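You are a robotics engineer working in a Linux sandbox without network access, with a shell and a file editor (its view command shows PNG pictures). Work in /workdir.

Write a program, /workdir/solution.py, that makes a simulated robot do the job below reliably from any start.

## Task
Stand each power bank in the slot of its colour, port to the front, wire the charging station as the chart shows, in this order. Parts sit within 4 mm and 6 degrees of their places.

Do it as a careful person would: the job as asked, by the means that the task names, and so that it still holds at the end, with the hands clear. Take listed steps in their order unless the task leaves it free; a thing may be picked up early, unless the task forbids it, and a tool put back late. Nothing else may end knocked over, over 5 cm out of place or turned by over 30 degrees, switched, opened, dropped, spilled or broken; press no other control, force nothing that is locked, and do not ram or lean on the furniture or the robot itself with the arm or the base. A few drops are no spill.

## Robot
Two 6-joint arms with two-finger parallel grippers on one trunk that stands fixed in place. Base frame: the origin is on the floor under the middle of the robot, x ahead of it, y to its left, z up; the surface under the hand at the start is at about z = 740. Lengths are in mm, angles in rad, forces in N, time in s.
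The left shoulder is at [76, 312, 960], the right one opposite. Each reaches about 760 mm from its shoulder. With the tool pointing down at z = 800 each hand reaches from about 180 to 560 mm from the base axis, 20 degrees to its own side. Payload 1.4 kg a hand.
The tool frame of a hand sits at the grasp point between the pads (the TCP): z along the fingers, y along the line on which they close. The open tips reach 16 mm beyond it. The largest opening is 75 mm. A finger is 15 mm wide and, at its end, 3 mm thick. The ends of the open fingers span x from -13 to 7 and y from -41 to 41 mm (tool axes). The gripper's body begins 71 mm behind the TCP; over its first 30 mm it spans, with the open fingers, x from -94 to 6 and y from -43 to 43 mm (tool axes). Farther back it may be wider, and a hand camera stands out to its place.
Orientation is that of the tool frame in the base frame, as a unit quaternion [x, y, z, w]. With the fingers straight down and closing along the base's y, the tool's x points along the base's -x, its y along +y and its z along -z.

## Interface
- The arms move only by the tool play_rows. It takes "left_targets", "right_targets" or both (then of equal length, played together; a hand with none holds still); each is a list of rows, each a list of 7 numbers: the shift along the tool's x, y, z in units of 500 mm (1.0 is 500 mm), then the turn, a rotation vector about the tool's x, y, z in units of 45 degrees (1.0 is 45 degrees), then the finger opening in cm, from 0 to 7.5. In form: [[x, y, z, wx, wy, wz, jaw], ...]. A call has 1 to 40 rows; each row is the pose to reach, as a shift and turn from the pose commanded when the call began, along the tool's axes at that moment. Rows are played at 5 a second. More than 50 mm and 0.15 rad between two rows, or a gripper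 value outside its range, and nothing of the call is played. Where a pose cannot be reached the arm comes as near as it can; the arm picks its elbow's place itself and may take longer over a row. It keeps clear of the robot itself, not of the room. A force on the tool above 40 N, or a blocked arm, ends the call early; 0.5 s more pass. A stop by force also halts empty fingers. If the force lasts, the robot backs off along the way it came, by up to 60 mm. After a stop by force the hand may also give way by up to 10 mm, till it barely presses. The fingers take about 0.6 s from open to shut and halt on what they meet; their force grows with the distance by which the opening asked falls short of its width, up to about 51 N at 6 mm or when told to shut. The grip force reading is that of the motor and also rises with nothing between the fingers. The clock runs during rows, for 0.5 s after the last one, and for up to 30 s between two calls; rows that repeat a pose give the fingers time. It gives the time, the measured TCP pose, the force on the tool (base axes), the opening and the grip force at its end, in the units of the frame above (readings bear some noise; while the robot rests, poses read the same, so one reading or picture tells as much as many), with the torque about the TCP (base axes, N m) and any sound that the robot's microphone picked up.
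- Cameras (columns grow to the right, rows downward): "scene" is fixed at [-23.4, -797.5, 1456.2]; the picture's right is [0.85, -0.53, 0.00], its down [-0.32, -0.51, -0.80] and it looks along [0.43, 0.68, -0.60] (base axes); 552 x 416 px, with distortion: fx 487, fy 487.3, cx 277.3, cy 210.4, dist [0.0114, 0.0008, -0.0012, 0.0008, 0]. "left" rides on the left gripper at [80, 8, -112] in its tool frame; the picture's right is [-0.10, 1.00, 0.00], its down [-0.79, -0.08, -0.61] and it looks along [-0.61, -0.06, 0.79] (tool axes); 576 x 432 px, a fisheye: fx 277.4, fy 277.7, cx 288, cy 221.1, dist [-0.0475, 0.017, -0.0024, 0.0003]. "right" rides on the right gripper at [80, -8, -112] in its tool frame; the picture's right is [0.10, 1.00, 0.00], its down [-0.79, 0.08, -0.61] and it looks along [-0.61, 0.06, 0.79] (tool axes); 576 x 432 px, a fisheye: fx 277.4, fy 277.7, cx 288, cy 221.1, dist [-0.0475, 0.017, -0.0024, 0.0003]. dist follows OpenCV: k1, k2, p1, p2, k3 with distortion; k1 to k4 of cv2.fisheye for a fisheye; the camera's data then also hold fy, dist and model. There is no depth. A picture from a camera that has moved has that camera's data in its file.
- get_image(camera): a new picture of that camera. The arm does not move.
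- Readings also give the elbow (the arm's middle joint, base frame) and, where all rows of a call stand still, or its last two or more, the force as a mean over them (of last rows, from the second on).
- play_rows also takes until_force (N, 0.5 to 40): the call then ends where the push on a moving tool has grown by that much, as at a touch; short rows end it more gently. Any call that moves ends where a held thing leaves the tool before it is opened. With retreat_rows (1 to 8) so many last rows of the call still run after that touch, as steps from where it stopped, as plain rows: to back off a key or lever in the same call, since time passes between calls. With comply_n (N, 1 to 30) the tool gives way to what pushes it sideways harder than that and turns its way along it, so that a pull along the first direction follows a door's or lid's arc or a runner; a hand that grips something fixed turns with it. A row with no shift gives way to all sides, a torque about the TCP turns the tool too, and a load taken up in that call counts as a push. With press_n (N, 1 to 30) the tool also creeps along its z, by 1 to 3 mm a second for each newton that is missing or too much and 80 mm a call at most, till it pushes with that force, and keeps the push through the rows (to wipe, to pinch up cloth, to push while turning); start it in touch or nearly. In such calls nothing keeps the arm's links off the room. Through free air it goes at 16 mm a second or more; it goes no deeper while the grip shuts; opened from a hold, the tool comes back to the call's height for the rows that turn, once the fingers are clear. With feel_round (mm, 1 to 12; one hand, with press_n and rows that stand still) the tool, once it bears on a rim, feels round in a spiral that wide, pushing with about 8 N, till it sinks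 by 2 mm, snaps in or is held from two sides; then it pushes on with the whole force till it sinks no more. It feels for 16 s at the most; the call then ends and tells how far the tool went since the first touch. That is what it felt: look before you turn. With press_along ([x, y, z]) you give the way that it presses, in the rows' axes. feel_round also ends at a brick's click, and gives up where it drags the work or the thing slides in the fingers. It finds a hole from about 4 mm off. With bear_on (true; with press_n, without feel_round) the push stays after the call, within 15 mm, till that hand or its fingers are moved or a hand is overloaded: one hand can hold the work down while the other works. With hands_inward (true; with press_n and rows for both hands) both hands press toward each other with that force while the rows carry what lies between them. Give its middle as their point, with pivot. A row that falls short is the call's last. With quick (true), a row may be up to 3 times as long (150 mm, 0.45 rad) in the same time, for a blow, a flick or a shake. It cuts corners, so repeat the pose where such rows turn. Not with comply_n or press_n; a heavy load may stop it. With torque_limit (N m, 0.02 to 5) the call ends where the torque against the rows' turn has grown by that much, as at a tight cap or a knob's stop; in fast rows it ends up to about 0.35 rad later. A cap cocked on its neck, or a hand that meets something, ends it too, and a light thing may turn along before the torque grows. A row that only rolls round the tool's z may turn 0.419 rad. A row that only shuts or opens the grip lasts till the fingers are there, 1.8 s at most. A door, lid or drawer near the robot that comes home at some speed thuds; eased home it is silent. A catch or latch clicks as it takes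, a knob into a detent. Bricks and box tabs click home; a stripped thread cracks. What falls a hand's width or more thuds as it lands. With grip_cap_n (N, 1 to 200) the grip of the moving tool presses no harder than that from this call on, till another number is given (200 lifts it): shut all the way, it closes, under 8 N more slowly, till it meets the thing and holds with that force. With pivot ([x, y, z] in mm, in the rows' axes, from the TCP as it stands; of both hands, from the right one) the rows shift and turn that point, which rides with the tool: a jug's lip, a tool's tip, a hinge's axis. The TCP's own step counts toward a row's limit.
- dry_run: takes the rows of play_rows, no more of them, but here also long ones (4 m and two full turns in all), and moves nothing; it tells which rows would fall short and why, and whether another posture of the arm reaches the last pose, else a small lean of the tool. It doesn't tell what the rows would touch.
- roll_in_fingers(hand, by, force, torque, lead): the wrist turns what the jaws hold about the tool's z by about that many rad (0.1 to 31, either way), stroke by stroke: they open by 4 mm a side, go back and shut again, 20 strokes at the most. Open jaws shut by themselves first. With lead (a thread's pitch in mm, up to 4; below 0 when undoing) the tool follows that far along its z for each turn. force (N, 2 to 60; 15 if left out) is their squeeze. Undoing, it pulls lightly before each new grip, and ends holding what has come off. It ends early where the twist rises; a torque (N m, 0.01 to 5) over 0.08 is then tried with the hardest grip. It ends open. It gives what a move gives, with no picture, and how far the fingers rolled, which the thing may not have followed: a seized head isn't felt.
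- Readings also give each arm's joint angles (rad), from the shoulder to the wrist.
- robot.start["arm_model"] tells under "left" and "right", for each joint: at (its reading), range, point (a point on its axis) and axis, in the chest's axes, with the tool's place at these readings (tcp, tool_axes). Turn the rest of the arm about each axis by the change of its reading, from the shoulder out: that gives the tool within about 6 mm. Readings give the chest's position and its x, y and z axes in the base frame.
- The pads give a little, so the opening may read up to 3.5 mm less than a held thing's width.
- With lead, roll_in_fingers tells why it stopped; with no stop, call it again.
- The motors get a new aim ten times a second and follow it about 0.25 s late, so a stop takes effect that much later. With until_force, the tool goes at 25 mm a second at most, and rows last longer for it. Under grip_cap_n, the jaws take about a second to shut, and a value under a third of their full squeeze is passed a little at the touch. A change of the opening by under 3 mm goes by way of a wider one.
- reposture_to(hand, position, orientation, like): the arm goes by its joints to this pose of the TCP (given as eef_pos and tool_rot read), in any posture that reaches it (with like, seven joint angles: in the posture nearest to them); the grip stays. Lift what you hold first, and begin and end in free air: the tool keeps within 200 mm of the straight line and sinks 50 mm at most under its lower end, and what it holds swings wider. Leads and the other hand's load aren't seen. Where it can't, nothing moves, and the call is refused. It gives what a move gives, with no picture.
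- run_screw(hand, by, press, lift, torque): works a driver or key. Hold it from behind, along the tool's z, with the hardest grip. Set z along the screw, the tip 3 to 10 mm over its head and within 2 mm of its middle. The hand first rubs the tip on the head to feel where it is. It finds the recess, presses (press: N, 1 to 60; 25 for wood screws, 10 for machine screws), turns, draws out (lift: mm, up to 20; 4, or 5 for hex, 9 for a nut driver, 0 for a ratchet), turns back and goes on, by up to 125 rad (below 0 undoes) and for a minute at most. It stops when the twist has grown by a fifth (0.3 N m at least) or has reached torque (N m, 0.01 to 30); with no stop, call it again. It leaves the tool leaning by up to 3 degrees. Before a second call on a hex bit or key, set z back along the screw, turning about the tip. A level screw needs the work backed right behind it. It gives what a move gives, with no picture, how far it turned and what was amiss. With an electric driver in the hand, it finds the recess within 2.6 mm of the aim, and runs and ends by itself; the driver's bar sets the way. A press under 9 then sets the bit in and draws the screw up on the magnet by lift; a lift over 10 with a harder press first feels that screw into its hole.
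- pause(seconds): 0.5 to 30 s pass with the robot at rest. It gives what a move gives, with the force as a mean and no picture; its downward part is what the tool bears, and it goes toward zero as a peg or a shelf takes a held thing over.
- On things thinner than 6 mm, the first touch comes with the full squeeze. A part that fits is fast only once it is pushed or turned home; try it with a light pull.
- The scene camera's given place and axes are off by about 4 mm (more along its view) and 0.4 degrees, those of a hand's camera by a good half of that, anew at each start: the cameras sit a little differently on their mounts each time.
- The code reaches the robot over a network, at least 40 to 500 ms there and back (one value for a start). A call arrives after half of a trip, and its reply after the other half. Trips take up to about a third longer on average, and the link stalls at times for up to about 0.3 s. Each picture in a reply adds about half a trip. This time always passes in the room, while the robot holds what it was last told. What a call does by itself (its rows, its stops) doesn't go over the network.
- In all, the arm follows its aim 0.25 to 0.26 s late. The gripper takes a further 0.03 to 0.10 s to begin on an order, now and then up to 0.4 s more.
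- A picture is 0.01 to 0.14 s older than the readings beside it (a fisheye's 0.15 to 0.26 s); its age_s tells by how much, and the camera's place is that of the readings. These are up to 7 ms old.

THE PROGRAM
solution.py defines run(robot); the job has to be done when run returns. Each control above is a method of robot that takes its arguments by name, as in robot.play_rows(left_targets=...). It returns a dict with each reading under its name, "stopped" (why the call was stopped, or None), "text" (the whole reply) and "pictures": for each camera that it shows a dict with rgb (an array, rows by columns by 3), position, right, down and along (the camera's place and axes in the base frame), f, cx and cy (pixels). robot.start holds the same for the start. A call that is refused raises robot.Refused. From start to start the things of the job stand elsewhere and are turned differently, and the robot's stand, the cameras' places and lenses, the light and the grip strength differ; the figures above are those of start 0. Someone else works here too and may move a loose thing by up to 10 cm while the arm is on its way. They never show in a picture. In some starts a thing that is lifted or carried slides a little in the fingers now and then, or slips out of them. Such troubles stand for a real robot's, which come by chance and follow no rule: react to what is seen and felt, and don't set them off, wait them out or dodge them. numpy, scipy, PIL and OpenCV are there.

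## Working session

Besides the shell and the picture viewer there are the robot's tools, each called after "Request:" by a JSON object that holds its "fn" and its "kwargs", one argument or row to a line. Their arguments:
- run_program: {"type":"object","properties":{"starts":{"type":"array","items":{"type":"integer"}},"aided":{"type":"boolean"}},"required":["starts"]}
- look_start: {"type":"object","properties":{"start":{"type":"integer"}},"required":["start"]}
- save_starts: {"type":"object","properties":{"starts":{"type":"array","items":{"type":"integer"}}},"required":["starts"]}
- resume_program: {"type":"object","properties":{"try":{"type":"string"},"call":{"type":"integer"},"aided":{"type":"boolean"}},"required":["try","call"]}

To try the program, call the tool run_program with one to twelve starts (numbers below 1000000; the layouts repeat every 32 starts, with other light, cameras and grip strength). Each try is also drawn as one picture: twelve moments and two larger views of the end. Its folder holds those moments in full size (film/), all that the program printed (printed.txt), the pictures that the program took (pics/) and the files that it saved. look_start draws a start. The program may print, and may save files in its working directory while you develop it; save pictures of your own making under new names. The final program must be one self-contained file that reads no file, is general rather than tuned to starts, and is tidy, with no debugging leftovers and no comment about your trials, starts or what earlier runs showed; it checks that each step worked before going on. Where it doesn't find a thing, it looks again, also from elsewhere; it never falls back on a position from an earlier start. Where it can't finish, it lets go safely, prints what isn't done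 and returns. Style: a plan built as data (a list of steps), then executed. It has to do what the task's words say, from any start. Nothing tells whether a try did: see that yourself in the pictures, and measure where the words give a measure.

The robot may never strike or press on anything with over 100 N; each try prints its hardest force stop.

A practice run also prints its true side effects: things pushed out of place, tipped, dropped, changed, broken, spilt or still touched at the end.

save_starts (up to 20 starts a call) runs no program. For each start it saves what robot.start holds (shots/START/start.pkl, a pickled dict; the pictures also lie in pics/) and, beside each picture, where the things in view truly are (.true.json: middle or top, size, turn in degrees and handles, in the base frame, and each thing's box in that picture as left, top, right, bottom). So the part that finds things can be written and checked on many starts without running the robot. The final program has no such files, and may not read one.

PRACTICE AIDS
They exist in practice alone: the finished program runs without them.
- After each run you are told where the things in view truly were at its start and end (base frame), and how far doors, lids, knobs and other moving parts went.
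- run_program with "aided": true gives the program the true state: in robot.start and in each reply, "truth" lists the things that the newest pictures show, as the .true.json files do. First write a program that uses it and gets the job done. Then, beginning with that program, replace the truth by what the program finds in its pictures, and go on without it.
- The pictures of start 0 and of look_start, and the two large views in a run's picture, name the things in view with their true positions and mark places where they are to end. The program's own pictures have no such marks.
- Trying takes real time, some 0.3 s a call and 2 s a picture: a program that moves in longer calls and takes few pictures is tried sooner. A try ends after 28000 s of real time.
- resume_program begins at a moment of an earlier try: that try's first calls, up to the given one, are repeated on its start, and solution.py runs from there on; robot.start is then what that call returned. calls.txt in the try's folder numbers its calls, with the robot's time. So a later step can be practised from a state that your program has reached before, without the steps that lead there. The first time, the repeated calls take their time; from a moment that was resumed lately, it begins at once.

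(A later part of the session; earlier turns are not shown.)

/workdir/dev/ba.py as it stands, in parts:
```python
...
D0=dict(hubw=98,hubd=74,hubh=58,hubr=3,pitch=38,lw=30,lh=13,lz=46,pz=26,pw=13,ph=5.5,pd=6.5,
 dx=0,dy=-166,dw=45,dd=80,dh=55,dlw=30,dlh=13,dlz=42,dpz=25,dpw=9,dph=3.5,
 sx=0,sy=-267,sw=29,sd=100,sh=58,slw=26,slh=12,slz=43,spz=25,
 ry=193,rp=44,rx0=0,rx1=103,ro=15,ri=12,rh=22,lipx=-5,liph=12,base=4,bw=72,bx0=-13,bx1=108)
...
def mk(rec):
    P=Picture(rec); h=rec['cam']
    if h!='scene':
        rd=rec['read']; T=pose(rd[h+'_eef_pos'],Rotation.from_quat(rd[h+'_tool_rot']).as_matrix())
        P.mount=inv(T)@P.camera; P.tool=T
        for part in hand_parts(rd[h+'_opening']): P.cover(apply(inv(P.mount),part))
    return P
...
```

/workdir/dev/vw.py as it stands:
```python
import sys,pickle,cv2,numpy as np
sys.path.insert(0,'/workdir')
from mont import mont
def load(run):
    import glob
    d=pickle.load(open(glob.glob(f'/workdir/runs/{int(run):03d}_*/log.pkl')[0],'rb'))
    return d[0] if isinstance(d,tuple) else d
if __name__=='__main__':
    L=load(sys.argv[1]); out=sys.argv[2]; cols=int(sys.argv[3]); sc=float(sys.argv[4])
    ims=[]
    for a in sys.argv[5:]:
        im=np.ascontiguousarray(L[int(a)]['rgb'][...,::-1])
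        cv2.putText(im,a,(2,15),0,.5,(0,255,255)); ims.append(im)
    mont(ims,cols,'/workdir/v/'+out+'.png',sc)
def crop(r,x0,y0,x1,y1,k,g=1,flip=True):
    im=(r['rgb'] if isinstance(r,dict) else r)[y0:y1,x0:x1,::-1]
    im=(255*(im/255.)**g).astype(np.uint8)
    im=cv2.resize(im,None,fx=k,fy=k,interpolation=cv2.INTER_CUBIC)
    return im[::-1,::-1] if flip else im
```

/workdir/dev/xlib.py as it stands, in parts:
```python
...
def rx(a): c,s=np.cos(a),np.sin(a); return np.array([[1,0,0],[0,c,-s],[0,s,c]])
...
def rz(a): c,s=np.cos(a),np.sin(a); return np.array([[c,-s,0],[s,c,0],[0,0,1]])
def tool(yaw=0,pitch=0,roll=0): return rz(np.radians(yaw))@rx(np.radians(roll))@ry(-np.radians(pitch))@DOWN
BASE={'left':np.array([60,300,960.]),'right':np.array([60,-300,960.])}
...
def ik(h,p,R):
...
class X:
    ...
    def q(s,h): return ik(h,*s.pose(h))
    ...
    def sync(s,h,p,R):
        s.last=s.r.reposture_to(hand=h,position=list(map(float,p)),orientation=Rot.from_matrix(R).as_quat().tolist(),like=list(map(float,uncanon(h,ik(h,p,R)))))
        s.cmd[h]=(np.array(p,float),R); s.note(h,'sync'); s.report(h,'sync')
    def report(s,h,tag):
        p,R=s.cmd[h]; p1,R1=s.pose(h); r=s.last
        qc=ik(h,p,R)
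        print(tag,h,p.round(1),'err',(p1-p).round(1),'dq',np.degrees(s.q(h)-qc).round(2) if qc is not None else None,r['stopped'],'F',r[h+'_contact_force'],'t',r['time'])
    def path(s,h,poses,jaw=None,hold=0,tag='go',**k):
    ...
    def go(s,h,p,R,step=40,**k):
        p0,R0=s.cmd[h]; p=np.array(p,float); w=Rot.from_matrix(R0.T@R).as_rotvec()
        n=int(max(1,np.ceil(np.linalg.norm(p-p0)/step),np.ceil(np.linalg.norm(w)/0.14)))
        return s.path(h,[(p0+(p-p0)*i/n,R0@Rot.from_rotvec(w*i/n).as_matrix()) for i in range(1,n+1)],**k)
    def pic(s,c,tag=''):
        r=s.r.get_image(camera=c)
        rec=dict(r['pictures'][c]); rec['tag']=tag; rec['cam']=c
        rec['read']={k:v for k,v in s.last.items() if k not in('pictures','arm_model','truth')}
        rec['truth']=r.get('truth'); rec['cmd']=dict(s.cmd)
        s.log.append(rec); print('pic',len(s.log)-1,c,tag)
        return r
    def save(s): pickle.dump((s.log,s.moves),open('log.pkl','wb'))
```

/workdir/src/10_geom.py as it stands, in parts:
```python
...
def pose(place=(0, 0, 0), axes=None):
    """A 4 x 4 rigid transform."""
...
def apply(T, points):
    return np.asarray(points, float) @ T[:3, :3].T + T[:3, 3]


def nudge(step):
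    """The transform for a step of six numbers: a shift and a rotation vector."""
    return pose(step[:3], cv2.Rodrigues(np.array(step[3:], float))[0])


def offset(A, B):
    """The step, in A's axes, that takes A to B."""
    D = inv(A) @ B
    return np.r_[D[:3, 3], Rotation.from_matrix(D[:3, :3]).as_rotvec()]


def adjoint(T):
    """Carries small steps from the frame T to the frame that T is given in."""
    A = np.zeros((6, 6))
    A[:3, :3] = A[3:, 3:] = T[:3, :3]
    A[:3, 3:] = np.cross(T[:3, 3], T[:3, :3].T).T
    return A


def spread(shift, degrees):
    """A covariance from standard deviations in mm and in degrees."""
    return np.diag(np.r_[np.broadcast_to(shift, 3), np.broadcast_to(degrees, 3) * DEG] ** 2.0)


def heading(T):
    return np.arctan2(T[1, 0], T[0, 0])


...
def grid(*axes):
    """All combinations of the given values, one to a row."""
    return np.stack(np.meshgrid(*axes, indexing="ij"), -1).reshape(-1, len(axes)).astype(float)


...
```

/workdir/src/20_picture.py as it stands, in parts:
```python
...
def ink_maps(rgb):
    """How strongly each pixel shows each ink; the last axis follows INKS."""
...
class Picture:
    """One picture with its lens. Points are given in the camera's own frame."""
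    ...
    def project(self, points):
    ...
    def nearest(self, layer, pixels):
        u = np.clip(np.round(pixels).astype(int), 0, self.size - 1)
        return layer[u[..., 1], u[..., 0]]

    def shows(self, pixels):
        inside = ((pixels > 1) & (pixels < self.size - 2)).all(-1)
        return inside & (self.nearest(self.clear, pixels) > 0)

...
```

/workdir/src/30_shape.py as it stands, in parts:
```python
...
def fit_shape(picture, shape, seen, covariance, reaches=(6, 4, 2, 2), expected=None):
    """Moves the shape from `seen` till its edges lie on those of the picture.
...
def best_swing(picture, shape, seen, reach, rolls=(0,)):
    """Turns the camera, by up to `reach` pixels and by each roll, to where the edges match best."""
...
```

View /workdir/v/a.png

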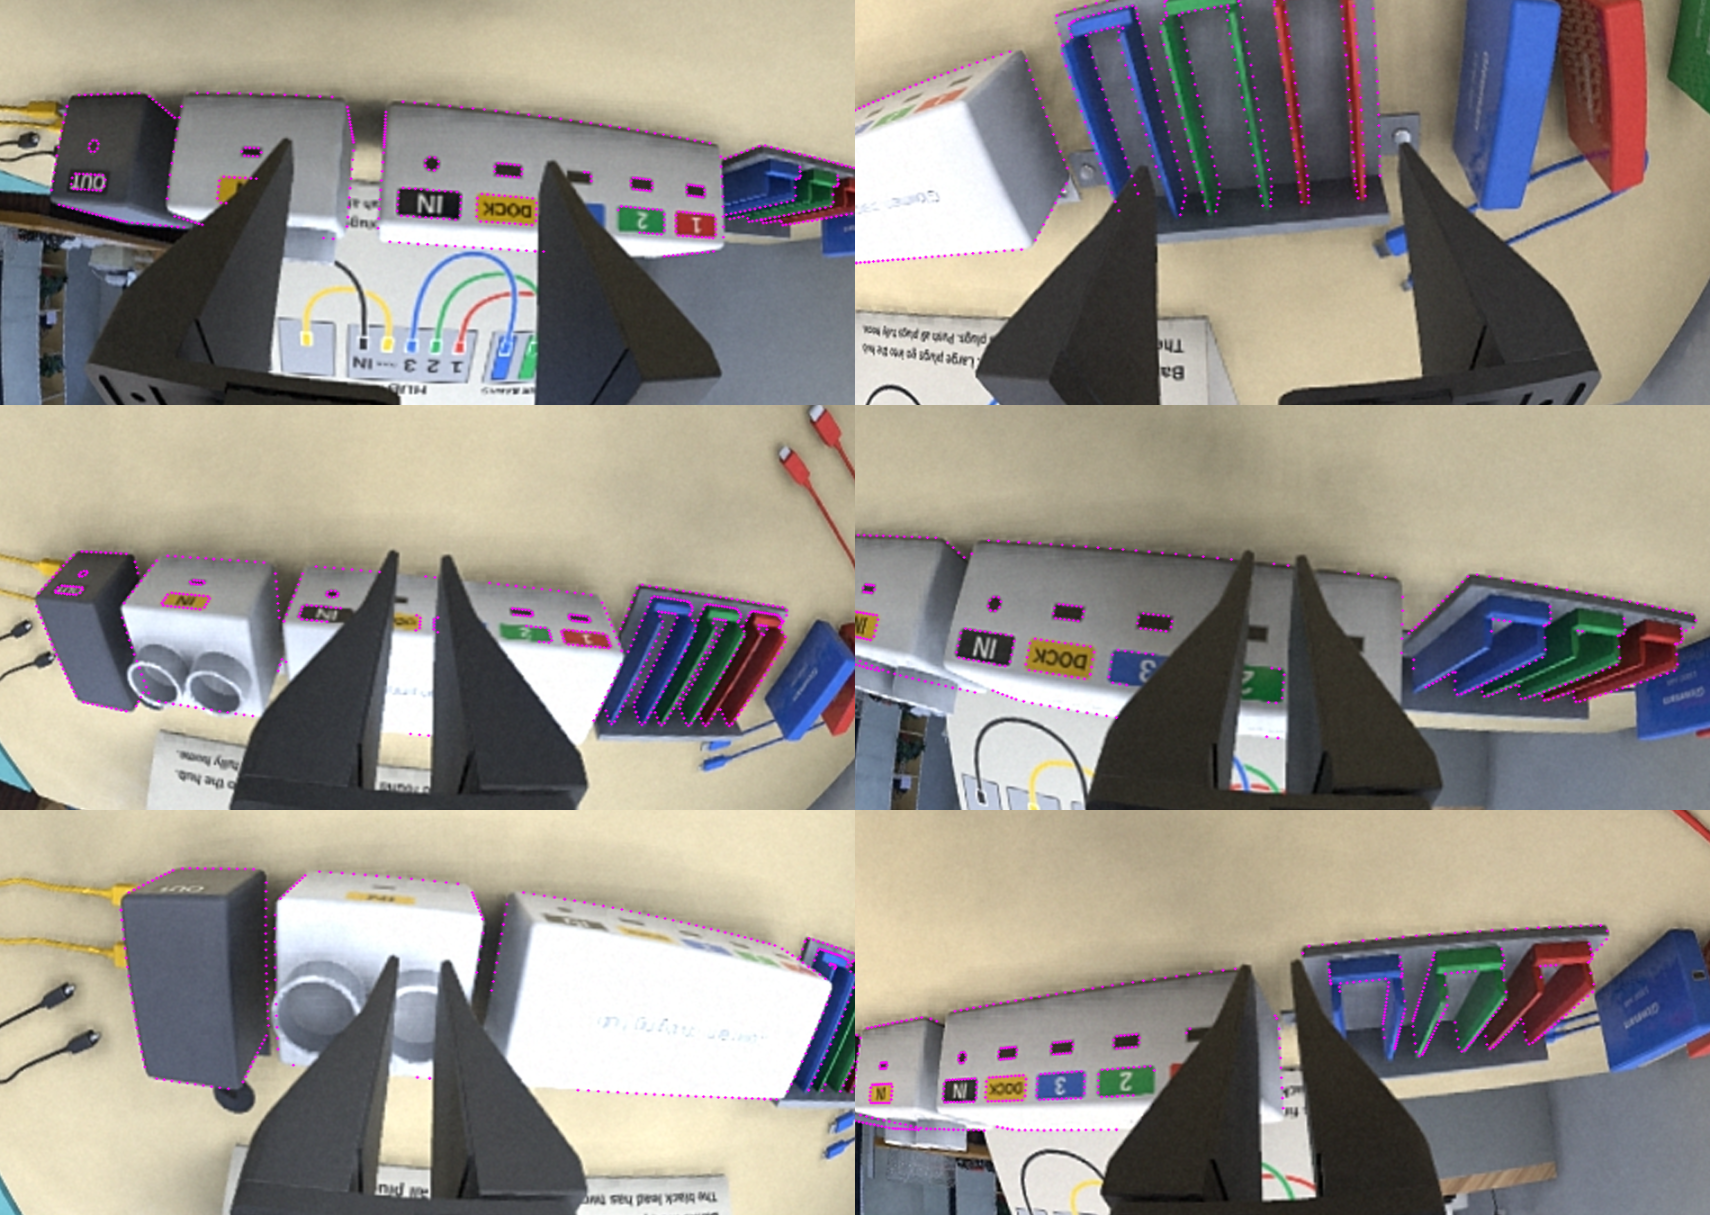

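```bash
cd /workdir
python3 - <<'E'
import re
s=open('dev/ba.py').read()
new='''D0=dict(hubw=100,hubd=85,hubh=65,hubr=5,pitch=38,lw=30,lh=13.3,lz=51.5,pz=32,pw=14,ph=6.2,pd=6.8,
 dx=0,dy=-165,dw=45,dd=85,dh=65,dlw=30,dlh=13.2,dlz=51.5,dpz=32,dpw=10.3,dph=4.2,
 sx=0,sy=-262,sw=30,sd=105,sh=65,slw=28,slh=13.3,slz=51.5,spz=32,
 ry=200,rp=48,rx0=-.8,rx1=101.3,ro=15.9,ri=12.6,rh=28.8,lipx=-7,liph=15,base=6.2,bw=74.5,bx0=-11.2,bx1=106)
def station'''
s=re.sub(r'D0=dict\(.*?\)\ndef station',new,s,flags=re.S)
open('dev/ba.py','w').write(s)
E
cat > dev/e3.py <<'E'
def run(robot):
    x=X(robot); rng=np.random.default_rng(int(robot.start['left_eef_pos'][0]*10))
    x.sync('right',(280,-380,950),tool(0,10))
    x.sync('left',(280,380,950),tool(0,10))
    x.pic('scene')
    lo=np.radians([-100,-80,5,-85,-85,-115]); hi=np.radians([100,115,172,85,85,115])
    for h,s in(('right',-1),('left',1)):
        n=0; cur=x.cmd[h]
        while n<22:
            y=s*rng.uniform(-60,460); p=np.array([rng.uniform(280,400 if abs(y)<330 else 520),y,rng.uniform(835,900)])
            yaw=-s*rng.uniform(-15,15+max(0,abs(y)-100)*.28); R=tool(yaw,rng.uniform(0,38),rng.uniform(-8,8))
            w=Rot.from_matrix(cur[1].T@R).as_rotvec()
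            cs=[ik(h,cur[0]+(p-cur[0])*f,cur[1]@Rot.from_rotvec(w*f).as_matrix()) for f in np.linspace(0,1,8)]
            if any(c is None or (c<lo).any() or (c>hi).any() or c[2]<.7 for c in cs) or np.linalg.norm(p-cur[0])>220: continue
            x.go(h,p,R,jaw=[0,1.2,2.5,5][n%4],hold=4); x.pic(h); n+=1; cur=x.cmd[h]
            if n%4==0:
                d=rng.normal(size=3); x.go(h,p+d/np.linalg.norm(d)*12,R,hold=4); x.pic(h); cur=x.cmd[h]
        x.go(h,(280,s*380,950),tool(0,10))
    x.save()
E
cat dev/xlib.py dev/e3.py | sed "s/^        print(tag,h/        if r['stopped']: print(tag,h/; s/; print('pic'.*//" > solution.py
```

```text
(no output)
```

Request:
{"fn": "run_program", "kwargs": {
  "starts": [1,6,10,18],
  "aided": true
}}

```text
start 1: the program ran to its end; ended at 151 s after 113 calls; force stops 0; side effects: none; picture: runs/006_start1/film.png
truly, at the start (base frame, mm): power bank middle [520.0, 439.0, 768.0], turned -103.0 degrees; power bank middle [519.0, 520.0, 768.0], turned 112.0 degrees; power bank middle [505.0, 364.0, 768.0], turned -97.0 degrees; red lead middle [361.0, 365.0, 742.0]; large plug middle [347.0, 267.0, 744.0], turned -176.0 degrees; small plug middle [387.0, 270.0, 744.0], turned -176.0 degrees; green lead middle [372.0, -278.0, 742.0]; large plug middle [397.0, -181.0, 744.0], turned -3.0 degrees; small plug middle [357.0, -181.0, 744.0], turned -3.0 degrees; blue lead middle [623.0, 432.0, 742.0]; large plug middle [624.0, 332.0, 744.0], turned -168.0 degrees; small plug middle [662.0, 341.0, 744.0], turned -168.0 degrees; yellow lead middle [474.0, -352.0, 742.0]; large plug middle [492.0, -254.0, 744.0], turned 1.0 degrees; small plug middle [452.0, -256.0, 744.0], turned 1.0 degrees; black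 lead middle [594.0, -393.0, 742.0]
truly, at the end (base frame, mm): power bank middle [520.0, 439.0, 768.0], turned -103.0 degrees; power bank middle [519.0, 520.0, 768.0], turned 112.0 degrees; power bank middle [505.0, 364.0, 768.0], turned -97.0 degrees; red lead middle [361.0, 365.0, 742.0]; large plug middle [347.0, 267.0, 744.0], turned -176.0 degrees; small plug middle [387.0, 270.0, 744.0], turned -176.0 degrees; green lead middle [372.0, -278.0, 742.0]; large plug middle [397.0, -181.0, 744.0], turned -3.0 degrees; small plug middle [357.0, -181.0, 744.0], turned -3.0 degrees; blue lead middle [623.0, 432.0, 742.0]; large plug middle [624.0, 332.0, 744.0], turned -168.0 degrees; small plug middle [662.0, 341.0, 744.0], turned -168.0 degrees; yellow lead middle [474.0, -352.0, 742.0]; large plug middle [492.0, -254.0, 744.0], turned 1.0 degrees; small plug middle [452.0, -256.0, 744.0], turned 1.0 degrees; black lead middle [594.0, -393.0, 742.0]

start 6: the program ran to its end; ended at 147 s after 113 calls; force stops 0; side effects: none; picture: runs/006_start6/film.png
truly, at the start (base frame, mm): power bank middle [551.0, 330.0, 768.0], turned -92.0 degrees; power bank middle [551.0, 413.0, 768.0], turned -173.0 degrees; power bank middle [442.0, 181.0, 768.0], turned -80.0 degrees; red lead middle [303.0, 308.0, 742.0]; large plug middle [323.0, 210.0, 744.0], turned -157.0 degrees; small plug middle [359.0, 227.0, 744.0], turned -157.0 degrees; green lead middle [395.0, -409.0, 742.0]; large plug middle [449.0, -326.0, 744.0], turned -22.0 degrees; small plug middle [412.0, -312.0, 744.0], turned -22.0 degrees; blue lead middle [664.0, 291.0, 742.0]; large plug middle [648.0, 192.0, 744.0], turned -177.0 degrees; small plug middle [688.0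, 195.0, 744.0], turned -177.0 degrees; yellow lead middle [569.0, -502.0, 745.0]; large plug middle [562.0, -403.0, 745.0], turned 14.0 degrees; small plug middle [523.0, -416.0, 745.0], turned 15.0 degrees; black lead middle [600.0, -492.0, 743.0]
truly, at the end (base frame, mm): power bank middle [551.0, 330.0, 768.0], turned -92.0 degrees; power bank middle [551.0, 413.0, 768.0], turned -173.0 degrees; power bank middle [442.0, 181.0, 768.0], turned -80.0 degrees; red lead middle [303.0, 308.0, 742.0]; large plug middle [323.0, 210.0, 744.0], turned -157.0 degrees; small plug middle [359.0, 227.0, 744.0], turned -157.0 degrees; green lead middle [395.0, -409.0, 742.0]; large plug middle [449.0, -326.0, 744.0], turned -22.0 degrees; small plug middle [412.0, -312.0, 744.0], turned -22.0 degrees; blue lead middle [664.0, 291.0, 742.0]; large plug middle [648.0, 192.0, 744.0], turned -177.0 degrees; small plug middle [688.0, 195.0, 744.0], turned -177.0 degrees; yellow lead middle [569.0, -502.0, 745.0]; large plug middle [562.0, -403.0, 745.0], turned 14.0 degrees; small plug middle [523.0, -416.0, 745.0], turned 15.0 degrees; black lead middle [600.0, -492.0, 743.0]

start 10: the program ran to its end; ended at 155 s after 113 calls; force stops 0; side effects: none; picture: runs/006_start10/film.png
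truly, at the start (base frame, mm): power bank middle [470.0, 447.0, 768.0], turned -84.0 degrees; power bank middle [515.0, 533.0, 768.0], turned -110.0 degrees; power bank middle [481.0, 355.0, 768.0], turned -90.0 degrees; red lead middle [268.0, 368.0, 742.0]; large plug middle [311.0, 278.0, 744.0], turned -143.0 degrees; small plug middle [342.0, 304.0, 744.0], turned -143.0 degrees; green lead middle [428.0, -318.0, 742.0]; large plug middle [408.0, -218.0, 744.0], turned 33.0 degrees; small plug middle [375.0, -241.0, 744.0], turned 33.0 degrees; blue lead middle [712.0, 439.0, 742.0]; large plug middle [701.0, 340.0, 744.0], turned -175.0 degrees; small plug middle [740.0, 345.0, 744.0], turned -175.0 degrees; yellow lead middle [490.0, -370.0, 742.0]; large plug middle [493.0, -271.0, 744.0], turned 10.0 degrees; small plug middle [454.0, -279.0, 744.0], turned 10.0 degrees; black lead middle [609.0, -366.0, 742.0]
truly, at the end (base frame, mm): power bank middle [470.0, 447.0, 768.0], turned -84.0 degrees; power bank middle [515.0, 533.0, 768.0], turned -110.0 degrees; power bank middle [481.0, 355.0, 768.0], turned -90.0 degrees; red lead middle [268.0, 368.0, 742.0]; large plug middle [311.0, 278.0, 744.0], turned -143.0 degrees; small plug middle [342.0, 304.0, 744.0], turned -143.0 degrees; green lead middle [428.0, -318.0, 742.0]; large plug middle [408.0, -218.0, 744.0], turned 33.0 degrees; small plug middle [375.0, -241.0, 744.0], turned 33.0 degrees; blue lead middle [712.0, 439.0, 742.0]; large plug middle [701.0, 340.0, 744.0], turned -175.0 degrees; small plug middle [740.0, 345.0, 744.0], turned -175.0 degrees; yellow lead middle [490.0, -370.0, 742.0]; large plug middle [493.0, -271.0, 744.0], turned 10.0 degrees; small plug middle [454.0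, -279.0, 744.0], turned 10.0 degrees; black lead middle [609.0, -366.0, 742.0]

start 18: the program ran to its end; ended at 154 s after 113 calls; force stops 0; side effects: none; picture: runs/006_start18/film.png
truly, at the start (base frame, mm): power bank middle [515.0, 395.0, 768.0], turned -92.0 degrees; power bank middle [537.0, 447.0, 768.0], turned -86.0 degrees; power bank middle [548.0, 332.0, 768.0], turned -82.0 degrees; red lead middle [416.0, 360.0, 742.0]; large plug middle [429.0, 262.0, 744.0], turned -161.0 degrees; small plug middle [466.0, 276.0, 744.0], turned -161.0 degrees; green lead middle [486.0, -304.0, 744.0]; large plug middle [487.0, -207.0, 744.0], turned 6.0 degrees; small plug middle [447.0, -212.0, 744.0], turned 6.0 degrees; blue lead middle [681.0, 370.0, 742.0]; large plug middle [644.0, 277.0, 744.0], turned 170.0 degrees; small plug middle [684.0, 272.0, 744.0], turned 170.0 degrees; yellow lead middle [511.0, -371.0, 742.0]; large plug middle [486.0, -274.0, 744.0], turned 26.0 degrees; small plug middle [451.0, -293.0, 744.0], turned 26.0 degrees; black lead middle [730.0, -396.0, 742.0]
truly, at the end (base frame, mm): power bank middle [515.0, 395.0, 768.0], turned -92.0 degrees; power bank middle [537.0, 447.0, 768.0], turned -86.0 degrees; power bank middle [548.0, 332.0, 768.0], turned -82.0 degrees; red lead middle [416.0, 360.0, 742.0]; large plug middle [429.0, 262.0, 744.0], turned -161.0 degrees; small plug middle [466.0, 276.0, 744.0], turned -161.0 degrees; green lead middle [486.0, -304.0, 744.0]; large plug middle [487.0, -207.0, 744.0], turned 6.0 degrees; small plug middle [447.0, -212.0, 744.0], turned 6.0 degrees; blue lead middle [681.0, 370.0, 742.0]; large plug middle [644.0, 277.0, 744.0], turned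 170.0 degrees; small plug middle [684.0, 272.0, 744.0], turned 170.0 degrees; yellow lead middle [511.0, -371.0, 742.0]; large plug middle [486.0, -274.0, 744.0], turned 26.0 degrees; small plug middle [451.0, -293.0, 744.0], turned 26.0 degrees; black lead middle [730.0, -396.0, 742.0]
```

```bash
ls /workdir/runs
```

```text
003_start4
004_start0
005_start0
006_start1
006_start10
006_start18
006_start6
```

```bash
cd /workdir; cat > dev/cal.py <<'E'
from ba import *
import pickle,glob,time
S=station(D0)
def find_station(P,cam):
    pts=grid(np.arange(280,620,20),np.arange(-400,400,20),[TABLE]); u=P.project(apply(inv(cam),pts)); u=u[P.shows(u)]
    table=np.median(P.nearest(P.rgb,u),0)
    ink=ink_maps(cv2.GaussianBlur(P.rgb,(0,0),1)*np.array([200,190,150])/table)
    lum=-ink[...,4]-.3*np.log(570)
    white=(ink[...,5]>-.03)&(lum>-.07); dark=(lum<-.15)&(ink[...,:4].max(-1)<.1); bare=(abs(ink[...,5]+.088)<.03)&(abs(lum)<.15)
    k=np.ones((5,5),np.uint8)
    maps=np.stack([cv2.dilate((ink[...,i]>t).astype(np.uint8),k) for i,t in enumerate((.15,.08,.1))]+[white,dark,bare],-1).astype(np.float32)
    maps=cv2.GaussianBlur(maps,(0,0),1.5)
    sp=[(grid([10,50,90],[200+48*(1-i)-14,200+48*(1-i)+14],[25]),i) for i in range(3)]
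    sp+=[(grid([10,75],[-200,-130,-90,-30,30,90],[65]),3),(grid([10,50,95],[-282,-242],[65]),4),(grid([-25],[-260,-165,-60,60,150,250],[0]),5)]
    pts=np.concatenate([p for p,i in sp]); ch=np.concatenate([[i]*len(p) for p,i in sp])
    def best(c):
        co,si=np.cos(c[:,2:]),np.sin(c[:,2:])
        X=np.stack([c[:,:1]+co*pts[:,0]-si*pts[:,1],c[:,1:2]+si*pts[:,0]+co*pts[:,1],0*co+pts[:,2]+TABLE],-1)
        u=P.project(apply(inv(cam),X)); v=np.clip(np.round(u).astype(int),0,P.size-1)
        sc=np.where(P.shows(u),maps[v[...,1],v[...,0],ch],.4).mean(1); return c[sc.argmax()],sc.max()
    c,sc=best(grid(np.arange(380,640,10),np.arange(-250,300,10),np.arange(-15,16,3)*DEG))
    c,sc=best(c+grid(np.arange(-10,11,2),np.arange(-10,11,2),np.arange(-3,3.1,.5)*DEG))
    return pose((c[0],c[1],TABLE),rz(c[2])),sc
if __name__=='__main__':
  for d in sorted(glob.glob('/workdir/runs/006_*')):
    L,M=pickle.load(open(d+'/log.pkl','rb'))
    P=mk(L[0]); W,sc=find_station(P,P.camera)
    f=fit_shape(P,S,inv(P.camera)@W,spread((10,10,3),(.3,.3,3)),(4,3,2,2)); W2=P.camera@f.pose
    print(d,W[:3,3],sc,W2[:3,3],heading(W2)/DEG,f.share)
    out=[]
    for i,rec in enumerate(L[1:]):
        P=mk(rec); s0=inv(P.camera)@W2
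        s1=best_swing(P,S,s0,35,(-6,-3,0,3,6)); A=adjoint(inv(s0)); C=A@spread(20,5)@A.T
        f=fit_shape(P,S,s1,C,(10,8,6,4,3,2,2),s0)
        out.append(dict(h=rec['cam'],read=rec['read'],cmd=rec['cmd'][rec['cam']],cam=P.camera,tool=P.tool,seen=f.pose,info=f.information,found=f.found,share=f.share,W=W2))
    print(np.array([o['share'] for o in out]))
    pickle.dump(out,open(d+'/fits.pkl','wb'))
E
cd dev; time python3 cal.py; python3 - <<'E'
from cal import *
for s in range(32):
    d=pickle.load(open(f'/workdir/shots/{s}/start.pkl','rb')); P=Picture(d['pictures']['scene']); W,sc=find_station(P,P.camera)
    f=fit_shape(P,S,inv(P.camera)@W,spread((10,10,3),(.3,.3,3)),(4,3,2,2)); W2=P.camera@f.pose
    print(s,W2[:3,3].round(),round(heading(W2)/DEG,1),round(float(sc),2),round(f.share,2),end=' | ')
E
```

```text
/workdir/runs/006_start1 [450.  48. 740.] 0.8617446 [454.2   53.49 738.45] 0.3292337689889392 0.6314741035856574
[0.75 0.88 0.86 0.87 0.85 0.85 0.83 0.84 0.82 0.84 0.78 0.72 0.65 0.96 1.   0.8  0.74 0.62 0.87 0.9  0.84 0.84 0.81 0.78 0.78 0.79 0.76 0.83 0.79 0.79 0.86 0.87 0.87
 0.78 0.86 0.81 0.82 0.84 0.84 0.82 0.79 0.81 0.8  0.84 0.82 0.88 0.88 0.85 0.9  0.84 0.8  0.8  0.81 0.86]
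/workdir/runs/006_start10 [464.  60. 740.] 0.60926104 [463.03  54.11 741.55] -0.05984884562226772 0.43389830508474575
[0.85 0.85 0.85 0.89 0.86 0.93 0.86 0.87 0.84 0.84 0.89 0.91 0.89 0.54 0.42 0.   0.84 0.84 0.83 0.83 0.86 0.65 0.81 0.74 0.76 0.9  0.91 0.89 0.81 0.84 0.86 0.85 0.87
 0.79 0.81 0.81 0.8  0.83 0.82 0.84 0.84 0.8  0.87 0.82 0.81 0.9  0.92 0.82 0.78 0.78 0.84 0.82 0.88 0.9 ]
/workdir/runs/006_start18 [502.   6. 740.] 0.8643636 [507.55   6.69 739.74] 0.27252517500513673 0.6027689030883919
[0.86 0.87 0.85 0.85 0.84 0.84 0.84 0.81 0.87 0.87 0.83 0.86 0.89 0.85 0.85 0.6  0.76 0.95 0.88 0.88 0.84 0.8  0.79 0.79 0.79 0.87 0.69 0.79 0.82 0.82 0.85 0.85 0.82
 0.8  0.79 0.83 0.87 0.83 0.85 0.82 0.77 0.8  0.93 0.79 0.77 0.83 0.83 0.83 0.83 0.79 0.81 0.81 0.8  0.83]
/workdir/runs/006_start6 [494. -28. 740.] 0.6343044 [502.87 -36.72 741.48] 0.4837163005718123 0.5974304068522484
[0.72 0.71 0.7  0.84 0.84 0.79 0.84 0.72 0.77 0.78 0.71 0.62 0.74 0.78 0.79 0.78 0.74 0.78 0.81 0.8  0.77 0.85 0.67 0.62 0.62 0.67 0.64 0.71 0.73 0.76 0.67 0.69 0.75
 0.83 0.64 0.7  0.71 0.77 0.77 0.67 0.78 0.79 0.7  0.78 0.76 0.78 0.76 0.57 0.79 0.74 0.77 0.77 0.76 0.78]
0 [459. -35. 742.] 0.2 0.74 0.71 | 1 [454.  54. 738.] 0.3 0.87 0.61 | 2 [451. 118. 740.] 0.1 0.75 0.42 | 3 [461.  -3. 740.] 0.5 0.82 0.55 | 4 [513. -53. 742.] -0.1 0.59 0.63 | 5 [416.  87. 741.] 7.3 0.44 0.09 | 6 [503. -36. 741.] 0.5 0.61 0.6 | 7 [499. -85. 741.] -0.1 0.82 0.66 | 8 [456. -90. 741.] 0.1 0.69 0.73 | 9 [463.  14. 741.] 0.4 0.64 0.38 | 10 [462.  55. 743.] 0.1 0.57 0.41 | 11 [453.  51. 738.] 0.4 0.82 0.7 | 12 [462. -42. 736.] -0.4 0.66 0.54 | 13 [508.  57. 740.] -0.1 0.85 0.63 | 14 [450.   8. 739.] -0.3 0.81 0.77 | 15 [464. -43. 743.] -0.1 0.83 0.72 | 16 [507. 114. 740.] 0.1 0.6 0.43 | 17 [459.  60. 745.] 0.2 0.78 0.75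 | 18 [508.   7. 740.] 0.3 0.86 0.6 | 19 [489. -36. 740.] -1.2 0.75 0.34 | 20 [465. 105. 738.] -0.4 0.65 0.52 | 21 [467. 127. 740.] 0.3 0.84 0.48 | 22 [435. -99. 742.] -4.1 0.52 0.26 | 23 [505. -88. 738.] -0.2 0.95 0.69 | 24 [502. -27. 741.] 0.6 0.78 0.47 | 25 [508. -44. 740.] -1.2 0.63 0.29 | 26 [467. -36. 741.] -0.2 0.84 0.76 | 27 [459.  62. 741.] -0.1 0.65 0.4 | 28 [462.  13. 741.] 0.1 0.8 0.5 | 29 [507. -28. 743.] 0.6 0.87 0.62 | 30 [513.   9. 741.] 0.3 0.87 0.38 | 31 [459.   6. 739.] 0.1 0.44 0.37 | 
real	0m53.637s
user	0m53.244s
sys	0m4.184s
```

```bash
cd /workdir/dev; cat > cal2.py <<'E'
from ba import *
import pickle,glob
import xlib
from scipy.optimize import least_squares
def frames(h,c):
    A=rz(c[0]); B=xlib.BASE[h]; p2=B+A@[20,0,0]; p3=p2+A@ry(c[1])@[0,0,264]; p4=p3+A@ry(c[1]+c[2]-np.pi/2)@[245,0,60]
    R4=A@ry(c[1]+c[2]+c[3]-np.pi); p5=p4+R4@[0,0,-74]; R5=R4@rx(c[4]); R=R5@rz(c[5])@FINGERS_DOWN
    return np.array([B,p2,p3,p4,p5,p5]),np.array([UP,A[:,1],A[:,1],A[:,1],R4[:,0],R5[:,2]]),pose(p5+R@[44,0,166.3],R)
def grav(h,c):
    P,A,T=frames(h,c)
    ms=[(1.4,(P[1]+P[2])/2,1),(1.0,(P[2]+P[3])/2,2),(.45,(P[3]+P[4])/2,3),(.4,P[4]+T[:3,2]*20,4),(.6,apply(T,[-35,0,-85]),5)]
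    return np.array([sum(np.cross(p-P[j],[0,0,-9.81*m])@A[j] for m,p,k in ms if k>=j)/1000 for j in range(6)])
def data(d):
    F=[o for o in pickle.load(open(d+'/fits.pkl','rb')) if o['found']>110 and o['share']>.6]
    for o in F:
        h=o['h']; o['q']=xlib.ik(h,o['tool'][:3,3],o['tool'][:3,:3]); o['e']=xlib.ik(h,*o['cmd'])-o['q']; o['g']=grav(h,o['q'])
        o['mount']=inv(o['tool'])@o['cam']
        C=np.linalg.inv(o['info']+np.linalg.inv(spread(30,8)))
        A=adjoint(inv(o['mount'])).dot(adjoint(o['seen'])); A=adjoint(o['mount']@o['seen'])
        o['C']=A@C@A.T; o['L']=np.linalg.cholesky(np.linalg.inv(o['C']*.5+spread(.5,.15))).T
    return F
if __name__=='__main__':
  for d in sorted(glob.glob('/workdir/runs/006_*')):
    F=data(d); W0=F[0]['W']; W0=pose([*W0[:2,3],740],rz(heading(W0)))
    print(d[-8:],len(F),'meas sd',np.median([np.sqrt(np.diag(o['C']))*[1,1,1,57,57,57] for o in F],0))
    for mode in ['b','bm','bmg','bmge','bmges']:
        def res(x,raw=False):
            W=W0@nudge([x[0],x[1],0,0,0,x[2]*DEG]); r=[]
            for o in F:
                y=x[3:33] if o['h']=='left' else x[33:]
                dq=y[:6]+y[12:18]*o['g']+y[18:24]*o['e']/DEG+y[24:30]*np.tanh(o['g']/.1)
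                T=frames(o['h'],o['q']+dq*DEG)[2]@nudge(y[6:12]*[1,1,1,DEG,DEG,DEG])
                e=offset(T,W@inv(o['seen'])@inv(o['mount']))
                r.append(e if raw else o['L']@e)
            if raw: return np.array(r)
            sd=np.repeat([3,3 if 'm' in mode else 1e-3,2 if 'g' in mode else 1e-3,1 if 'e' in mode else 1e-3,1 if 's' in mode else 1e-3],6).astype(float); sd[9:12]*=.1
            return np.r_[np.ravel(r),x[:3]/[5,5,.5],x[3:]/np.r_[sd,sd]]
        s=least_squares(res,np.zeros(63),method='lm',max_nfev=64*4); e=res(s.x,True)*[1,1,1,57.3,57.3,57.3]
        print(' ',mode,'rms',np.sqrt((e**2).mean(0)),round(s.cost/len(F),1))
        if mode in('bmges',):
            for y in(s.x[3:33],s.x[33:]): print('    b',y[:6],'m',y[6:12],'\n      g',y[12:18],'e',y[18:24],'s',y[24:30])
E
time python3 cal2.py
```

```text
6_start1 51 meas sd [0.96 0.53 1.07 0.17 0.36 0.1 ]
  b rms [1.66 1.1  1.79 0.36 0.59 0.18] 8.8
  bm rms [1.42 0.91 1.58 0.3  0.31 0.16] 4.8
  bmg rms [1.42 0.84 1.6  0.28 0.25 0.17] 3.8
  bmge rms [1.3  0.71 1.57 0.26 0.24 0.13] 2.7
  bmges rms [1.3  0.69 1.57 0.26 0.25 0.13] 2.6
    b [ 1.28 -0.91  0.31 -0.02  1.06  0.13] m [-0.56 -1.35 -0.17  0.12 -0.77  0.01] 
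      g [ 0.    0.06  0.15 -0.07 -0.62  0.01] e [-0.34 -0.04 -0.01 -0.03 -0.15 -0.03] s [ 0.   -0.1   0.03  0.28 -0.03  0.02]
    b [ 1.52 -0.86 -0.35 -3.41  1.09 -1.6 ] m [ 0.79 -0.   -0.1   0.49 -0.55  0.02] 
      g [ 0.    0.08  0.2   0.01  0.08 -0.07] e [-0.34 -0.04 -0.03 -0.05 -0.11  0.02] s [ 0.   -0.1  -0.04  0.07  0.09 -0.18]
_start10 50 meas sd [0.92 0.58 1.04 0.15 0.34 0.11]
  b rms [1.51 1.61 1.58 0.36 0.56 0.19] 9.7
  bm rms [1.05 0.88 1.37 0.25 0.31 0.16] 4.0
  bmg rms [1.06 0.82 1.39 0.23 0.3  0.16] 3.7
  bmge rms [0.97 0.69 1.3  0.19 0.28 0.11] 2.4
  bmges rms [0.97 0.69 1.3  0.18 0.28 0.11] 2.3
    b [ 0.16 -0.67  0.21 -1.53 -1.46 -2.03] m [-2.72  1.3  -0.23 -0.2  -0.55  0.01] 
      g [ 0.    0.05  0.1   0.25 -0.93 -0.24] e [-0.32 -0.07 -0.04 -0.04 -0.13 -0.12] s [ 0.   -0.07  0.02  0.08  0.11 -0.61]
    b [ 0.42 -0.92  0.8  -1.61 -1.88  0.42] m [-1.19  4.29 -0.55  0.07 -0.69 -0.04] 
      g [0.   0.07 0.02 0.43 1.24 0.42] e [-0.24 -0.08 -0.03 -0.04 -0.11 -0.12] s [ 0.   -0.1   0.09 -0.02 -0.22  1.06]
_start18 50 meas sd [1.19 0.7  1.35 0.14 0.4  0.11]
  b rms [2.35 1.2  2.44 0.42 0.96 0.22] 15.2
  bm rms [1.12 0.96 1.78 0.33 0.35 0.22] 6.3
  bmg rms [1.06 0.92 1.74 0.31 0.35 0.22] 5.5
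  bmge rms [0.94 0.67 1.53 0.26 0.34 0.16] 3.2
  bmges rms [0.93 0.63 1.53 0.26 0.33 0.13] 3.1
    b [-0.59 -1.    0.43 -1.65 -1.04  1.16] m [ 0.57  1.45 -2.96 -0.48 -1.11 -0.02] 
      g [ 0.    0.1   0.17  0.11 -0.31  0.57] e [-0.42 -0.07 -0.02 -0.03 -0.11 -0.11] s [ 0.   -0.11  0.05  0.01  0.05  1.42]
    b [-0.34 -0.51  0.42  0.4  -1.6   0.94] m [ 1.24  1.34 -2.52  0.07 -1.01 -0.02] 
      g [0.   0.05 0.19 0.09 2.04 0.34] e [-0.42 -0.14 -0.05 -0.02 -0.2  -0.02] s [ 0.   -0.06  0.05  0.17 -0.34  0.86]
6_start6 50 meas sd [1.16 0.74 1.29 0.14 0.38 0.12]
  b rms [1.43 1.4  1.79 0.27 0.54 0.2 ] 7.7
  bm rms [1.17 0.88 1.7  0.21 0.4  0.19] 4.4
  bmg rms [1.17 0.78 1.61 0.2  0.4  0.19] 3.8
  bmge rms [1.11 0.62 1.53 0.19 0.37 0.15] 2.6
  bmges rms [1.08 0.59 1.55 0.2  0.36 0.14] 2.4
    b [ 1.74 -0.02 -0.   -0.25 -0.58 -3.46] m [-3.98 -0.14  1.23 -0.46 -1.05  0.04] 
      g [ 0.    0.02  0.25 -0.31  0.34  0.35] e [-0.46 -0.09 -0.1  -0.05 -0.09 -0.14] s [ 0.   -0.   -0.    0.22  0.12  0.86]
    b [ 1.3  -1.15 -0.12 -3.02 -0.01  2.08] m [ 0.24  1.81 -1.28  0.11 -0.5  -0.03] 
      g [ 0.    0.09  0.19  0.21  0.15 -0.24] e [-0.37 -0.02 -0.03 -0.06 -0.09 -0.04] s [ 0.   -0.13 -0.01  0.2   0.09 -0.61]
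real	0m41.813s
user	0m41.627s
sys	0m0.051s
```

```bash
cd /workdir/dev
python3 - <<'E'
from cal2 import *
for d in sorted(glob.glob('/workdir/runs/006_*')):
    L,M=pickle.load(open(d+'/log.pkl','rb'))
    for h in('left','right'):
        m=[x for x in M if x['h']==h]; qc=np.array([xlib.ik(h,*x['cmd']) for x in m]); q=np.array([xlib.ik(h,x['read'][h+'_eef_pos'],Rotation.from_quat(x['read'][h+'_tool_rot']).as_matrix()) for x in m])
        e=(qc-q)[1:-1]/DEG; dq=np.diff(qc,axis=0)[:-1]/DEG; g=np.array([grav(h,c) for c in q[1:-1]]); s=''
        for j in range(6):
            k=abs(dq[:,j])>8
            sg=np.sign(dq[k,j]); A=np.c_[sg,np.ones(k.sum())]
            if j in(1,2,3): A=np.c_[A,sg*(abs(g[k,j])-[0,6,5.5,1][j])]
            c=np.linalg.lstsq(A,e[k,j],rcond=None)[0]; s+=' J%d '%(j+1)+' '.join('%.2f'%v for v in c)+' (%.2f)'%np.std(e[k,j]-A@c)
        print(d[-2:],h[0],s)
print(g.mean(0),g.std(0))
# stiffness from force readings
A=[];B=[]
for x in M:
    h=x['h']; r=x['read']; q=xlib.ik(h,r[h+'_eef_pos'],Rotation.from_quat(r[h+'_tool_rot']).as_matrix()); P,Ax,T=frames(h,q)
    tau=np.cross(Ax,T[:3,3]-P)@r[h+'_contact_force']/1000+Ax@r[h+'_wrist_torque']; A.append(xlib.ik(h,*x['cmd'])-q); B.append(tau)
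A=np.array(A)[3:];B=np.array(B)[3:]
for j in range(6): c=np.polyfit(A[:,j],B[:,j],1); print(j,c,np.std(B[:,j]-np.polyval(c,A[:,j])))
E
```

```text
t1 l  J1 0.06 0.07 (0.33) J2 1.19 -0.21 0.15 (0.29) J3 1.31 -0.23 0.28 (0.31) J4 1.08 -0.00 -0.36 (0.32) J5 0.82 -0.01 (0.17) J6 0.63 -0.08 (0.30)
t1 r  J1 0.28 0.12 (0.19) J2 1.15 -0.06 0.14 (0.25) J3 1.03 -0.47 0.09 (0.57) J4 1.54 0.13 0.62 (0.23) J5 0.92 -0.08 (0.23) J6 0.65 -0.07 (0.25)
10 l  J1 0.17 0.04 (0.26) J2 1.18 -0.07 0.16 (0.37) J3 0.15 -0.42 -0.81 (0.33) J4 -0.02 0.14 -1.53 (0.77) J5 1.19 0.01 (0.12) J6 0.87 -0.02 (0.22)
10 r  J1 0.20 -0.08 (0.32) J2 1.22 -0.16 0.14 (0.26) J3 1.34 -0.28 0.37 (0.31) J4 1.04 0.08 -0.30 (0.27) J5 1.18 -0.01 (0.17) J6 0.77 0.12 (0.32)
18 l  J1 0.30 -0.04 (0.19) J2 1.22 -0.21 0.12 (0.17) J3 0.91 -0.25 -0.00 (0.51) J4 1.54 -0.00 0.27 (0.16) J5 1.06 0.01 (0.11) J6 0.79 -0.03 (0.13)
18 r  J1 0.34 -0.09 (0.15) J2 1.18 -0.16 0.14 (0.21) J3 1.13 -0.18 -0.02 (0.28) J4 1.37 0.09 0.26 (0.34) J5 1.15 -0.00 (0.18) J6 0.69 0.02 (0.15)
t6 l  J1 0.18 0.08 (0.22) J2 1.23 -0.21 0.16 (0.26) J3 1.25 -0.12 0.37 (0.33) J4 1.25 0.00 -0.18 (0.27) J5 1.09 0.04 (0.13) J6 0.84 -0.06 (0.23)
t6 r  J1 0.21 0.01 (0.19) J2 1.15 0.06 0.05 (0.37) J3 1.77 -0.23 0.82 (0.44) J4 1.28 -0.09 0.06 (0.32) J5 1.07 -0.07 (0.11) J6 0.75 -0.05 (0.20)
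[ 0.    6.21  4.65  0.25 -0.01 -0.  ] [0.   2.01 0.18 0.19 0.11 0.  ]
0 [-26.     0.07] 0.25896001740412916
1 [12.17  0.11] 0.42325579539037594
2 [-68.91  -0.12] 0.5160430997392735
3 [23.52  0.14] 0.7480752768953178
4 [-0.07  0.01] 0.13167526902389134
5 [-5.95 -0.04] 0.12163832596705071
```

```bash
cd /workdir/dev; python3 - <<'E'
from cal2 import *
A=[];B=[]
for d in sorted(glob.glob('/workdir/runs/006_*'))[:4]:
  L,M=pickle.load(open(d+'/log.pkl','rb'))
  for x in M[2:]:
    h=x['h']; r=x['read']; q=xlib.ik(h,r[h+'_eef_pos'],Rotation.from_quat(r[h+'_tool_rot']).as_matrix()); P,Ax,T=frames(h,q)
    J=np.c_[np.cross(Ax,T[:3,3]-P)/1000,Ax]; e=xlib.ik(h,*x['cmd'])-q
    A.append(-np.linalg.inv(J)*e); B.append(np.r_[r[h+'_contact_force'],r[h+'_wrist_torque']])
A=np.array(A);B=np.array(B)
for sl in(slice(0,3),slice(3,6)):
    k=np.linalg.lstsq(A[:,sl].reshape(-1,6),B[:,sl].ravel(),rcond=None)[0]; print(k,np.std(B[:,sl]-A[:,sl]@k,0),np.std(B[:,sl],0))
E
```

```text
[16.52 26.88 20.8   3.07  7.67  1.68] [0.92 0.85 0.59] [3.26 2.54 1.09]
[-3.33  0.24 -0.55  2.56  2.55  2.23] [0.03 0.03 0.03] [0.06 0.07 0.06]
```

```bash
cd /workdir; cat > dev/e4.py <<'E'
def run(robot):
    x=X(robot)
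    x.sync('right',(330,-380,900),tool(0,10))
    x.sync('left',(280,380,950),tool(0,10))
    h='right'
    for p,a in [((560,-420,820),(90,20)),((575,-420,785),(100,30)),((560,-400,800),(60,35)),((620,-440,790),(20,40)),((590,-480,790),(0,35)),((520,-420,830),(60,10)),((480,-365,790),(85,35)),((520,-400,790),(20,30)),
                ((400,-400,850),(40,20)),((300,-265,780),(68,35)),((330,-240,780),(68,10)),((350,-270,775),(10,30)),((300,-270,775),(0,35)),((330,-280,800),(-30,20))]:
        c=ik(h,p,tool(*a))
        if c is None: print('skip',p); continue
        x.go(h,p,tool(*a),jaw=4,hold=3); x.pic(h)
    # stiffness
    x.go(h,(400,-60,830),tool(0,35),jaw=0,hold=3)
    x.go(h,(430,-45,790),tool(0,35),hold=3)
    for k in range(14): x.go(h,(440+6*k,-45,790),tool(0,35),hold=1,tag='push'); print(x.last['right_wrist_torque'])
    x.pic(h)
    x.go(h,(400,-45,790),tool(0,35),hold=3)
    for k in range(8): x.go(h,(400,-45,765-6*k),tool(0,35),hold=1,tag='down')
    x.go(h,(380,-100,850),tool(0,35),hold=3)
    x.save()
E
cat dev/xlib.py dev/e4.py > solution.py
```

```text
(no output)
```

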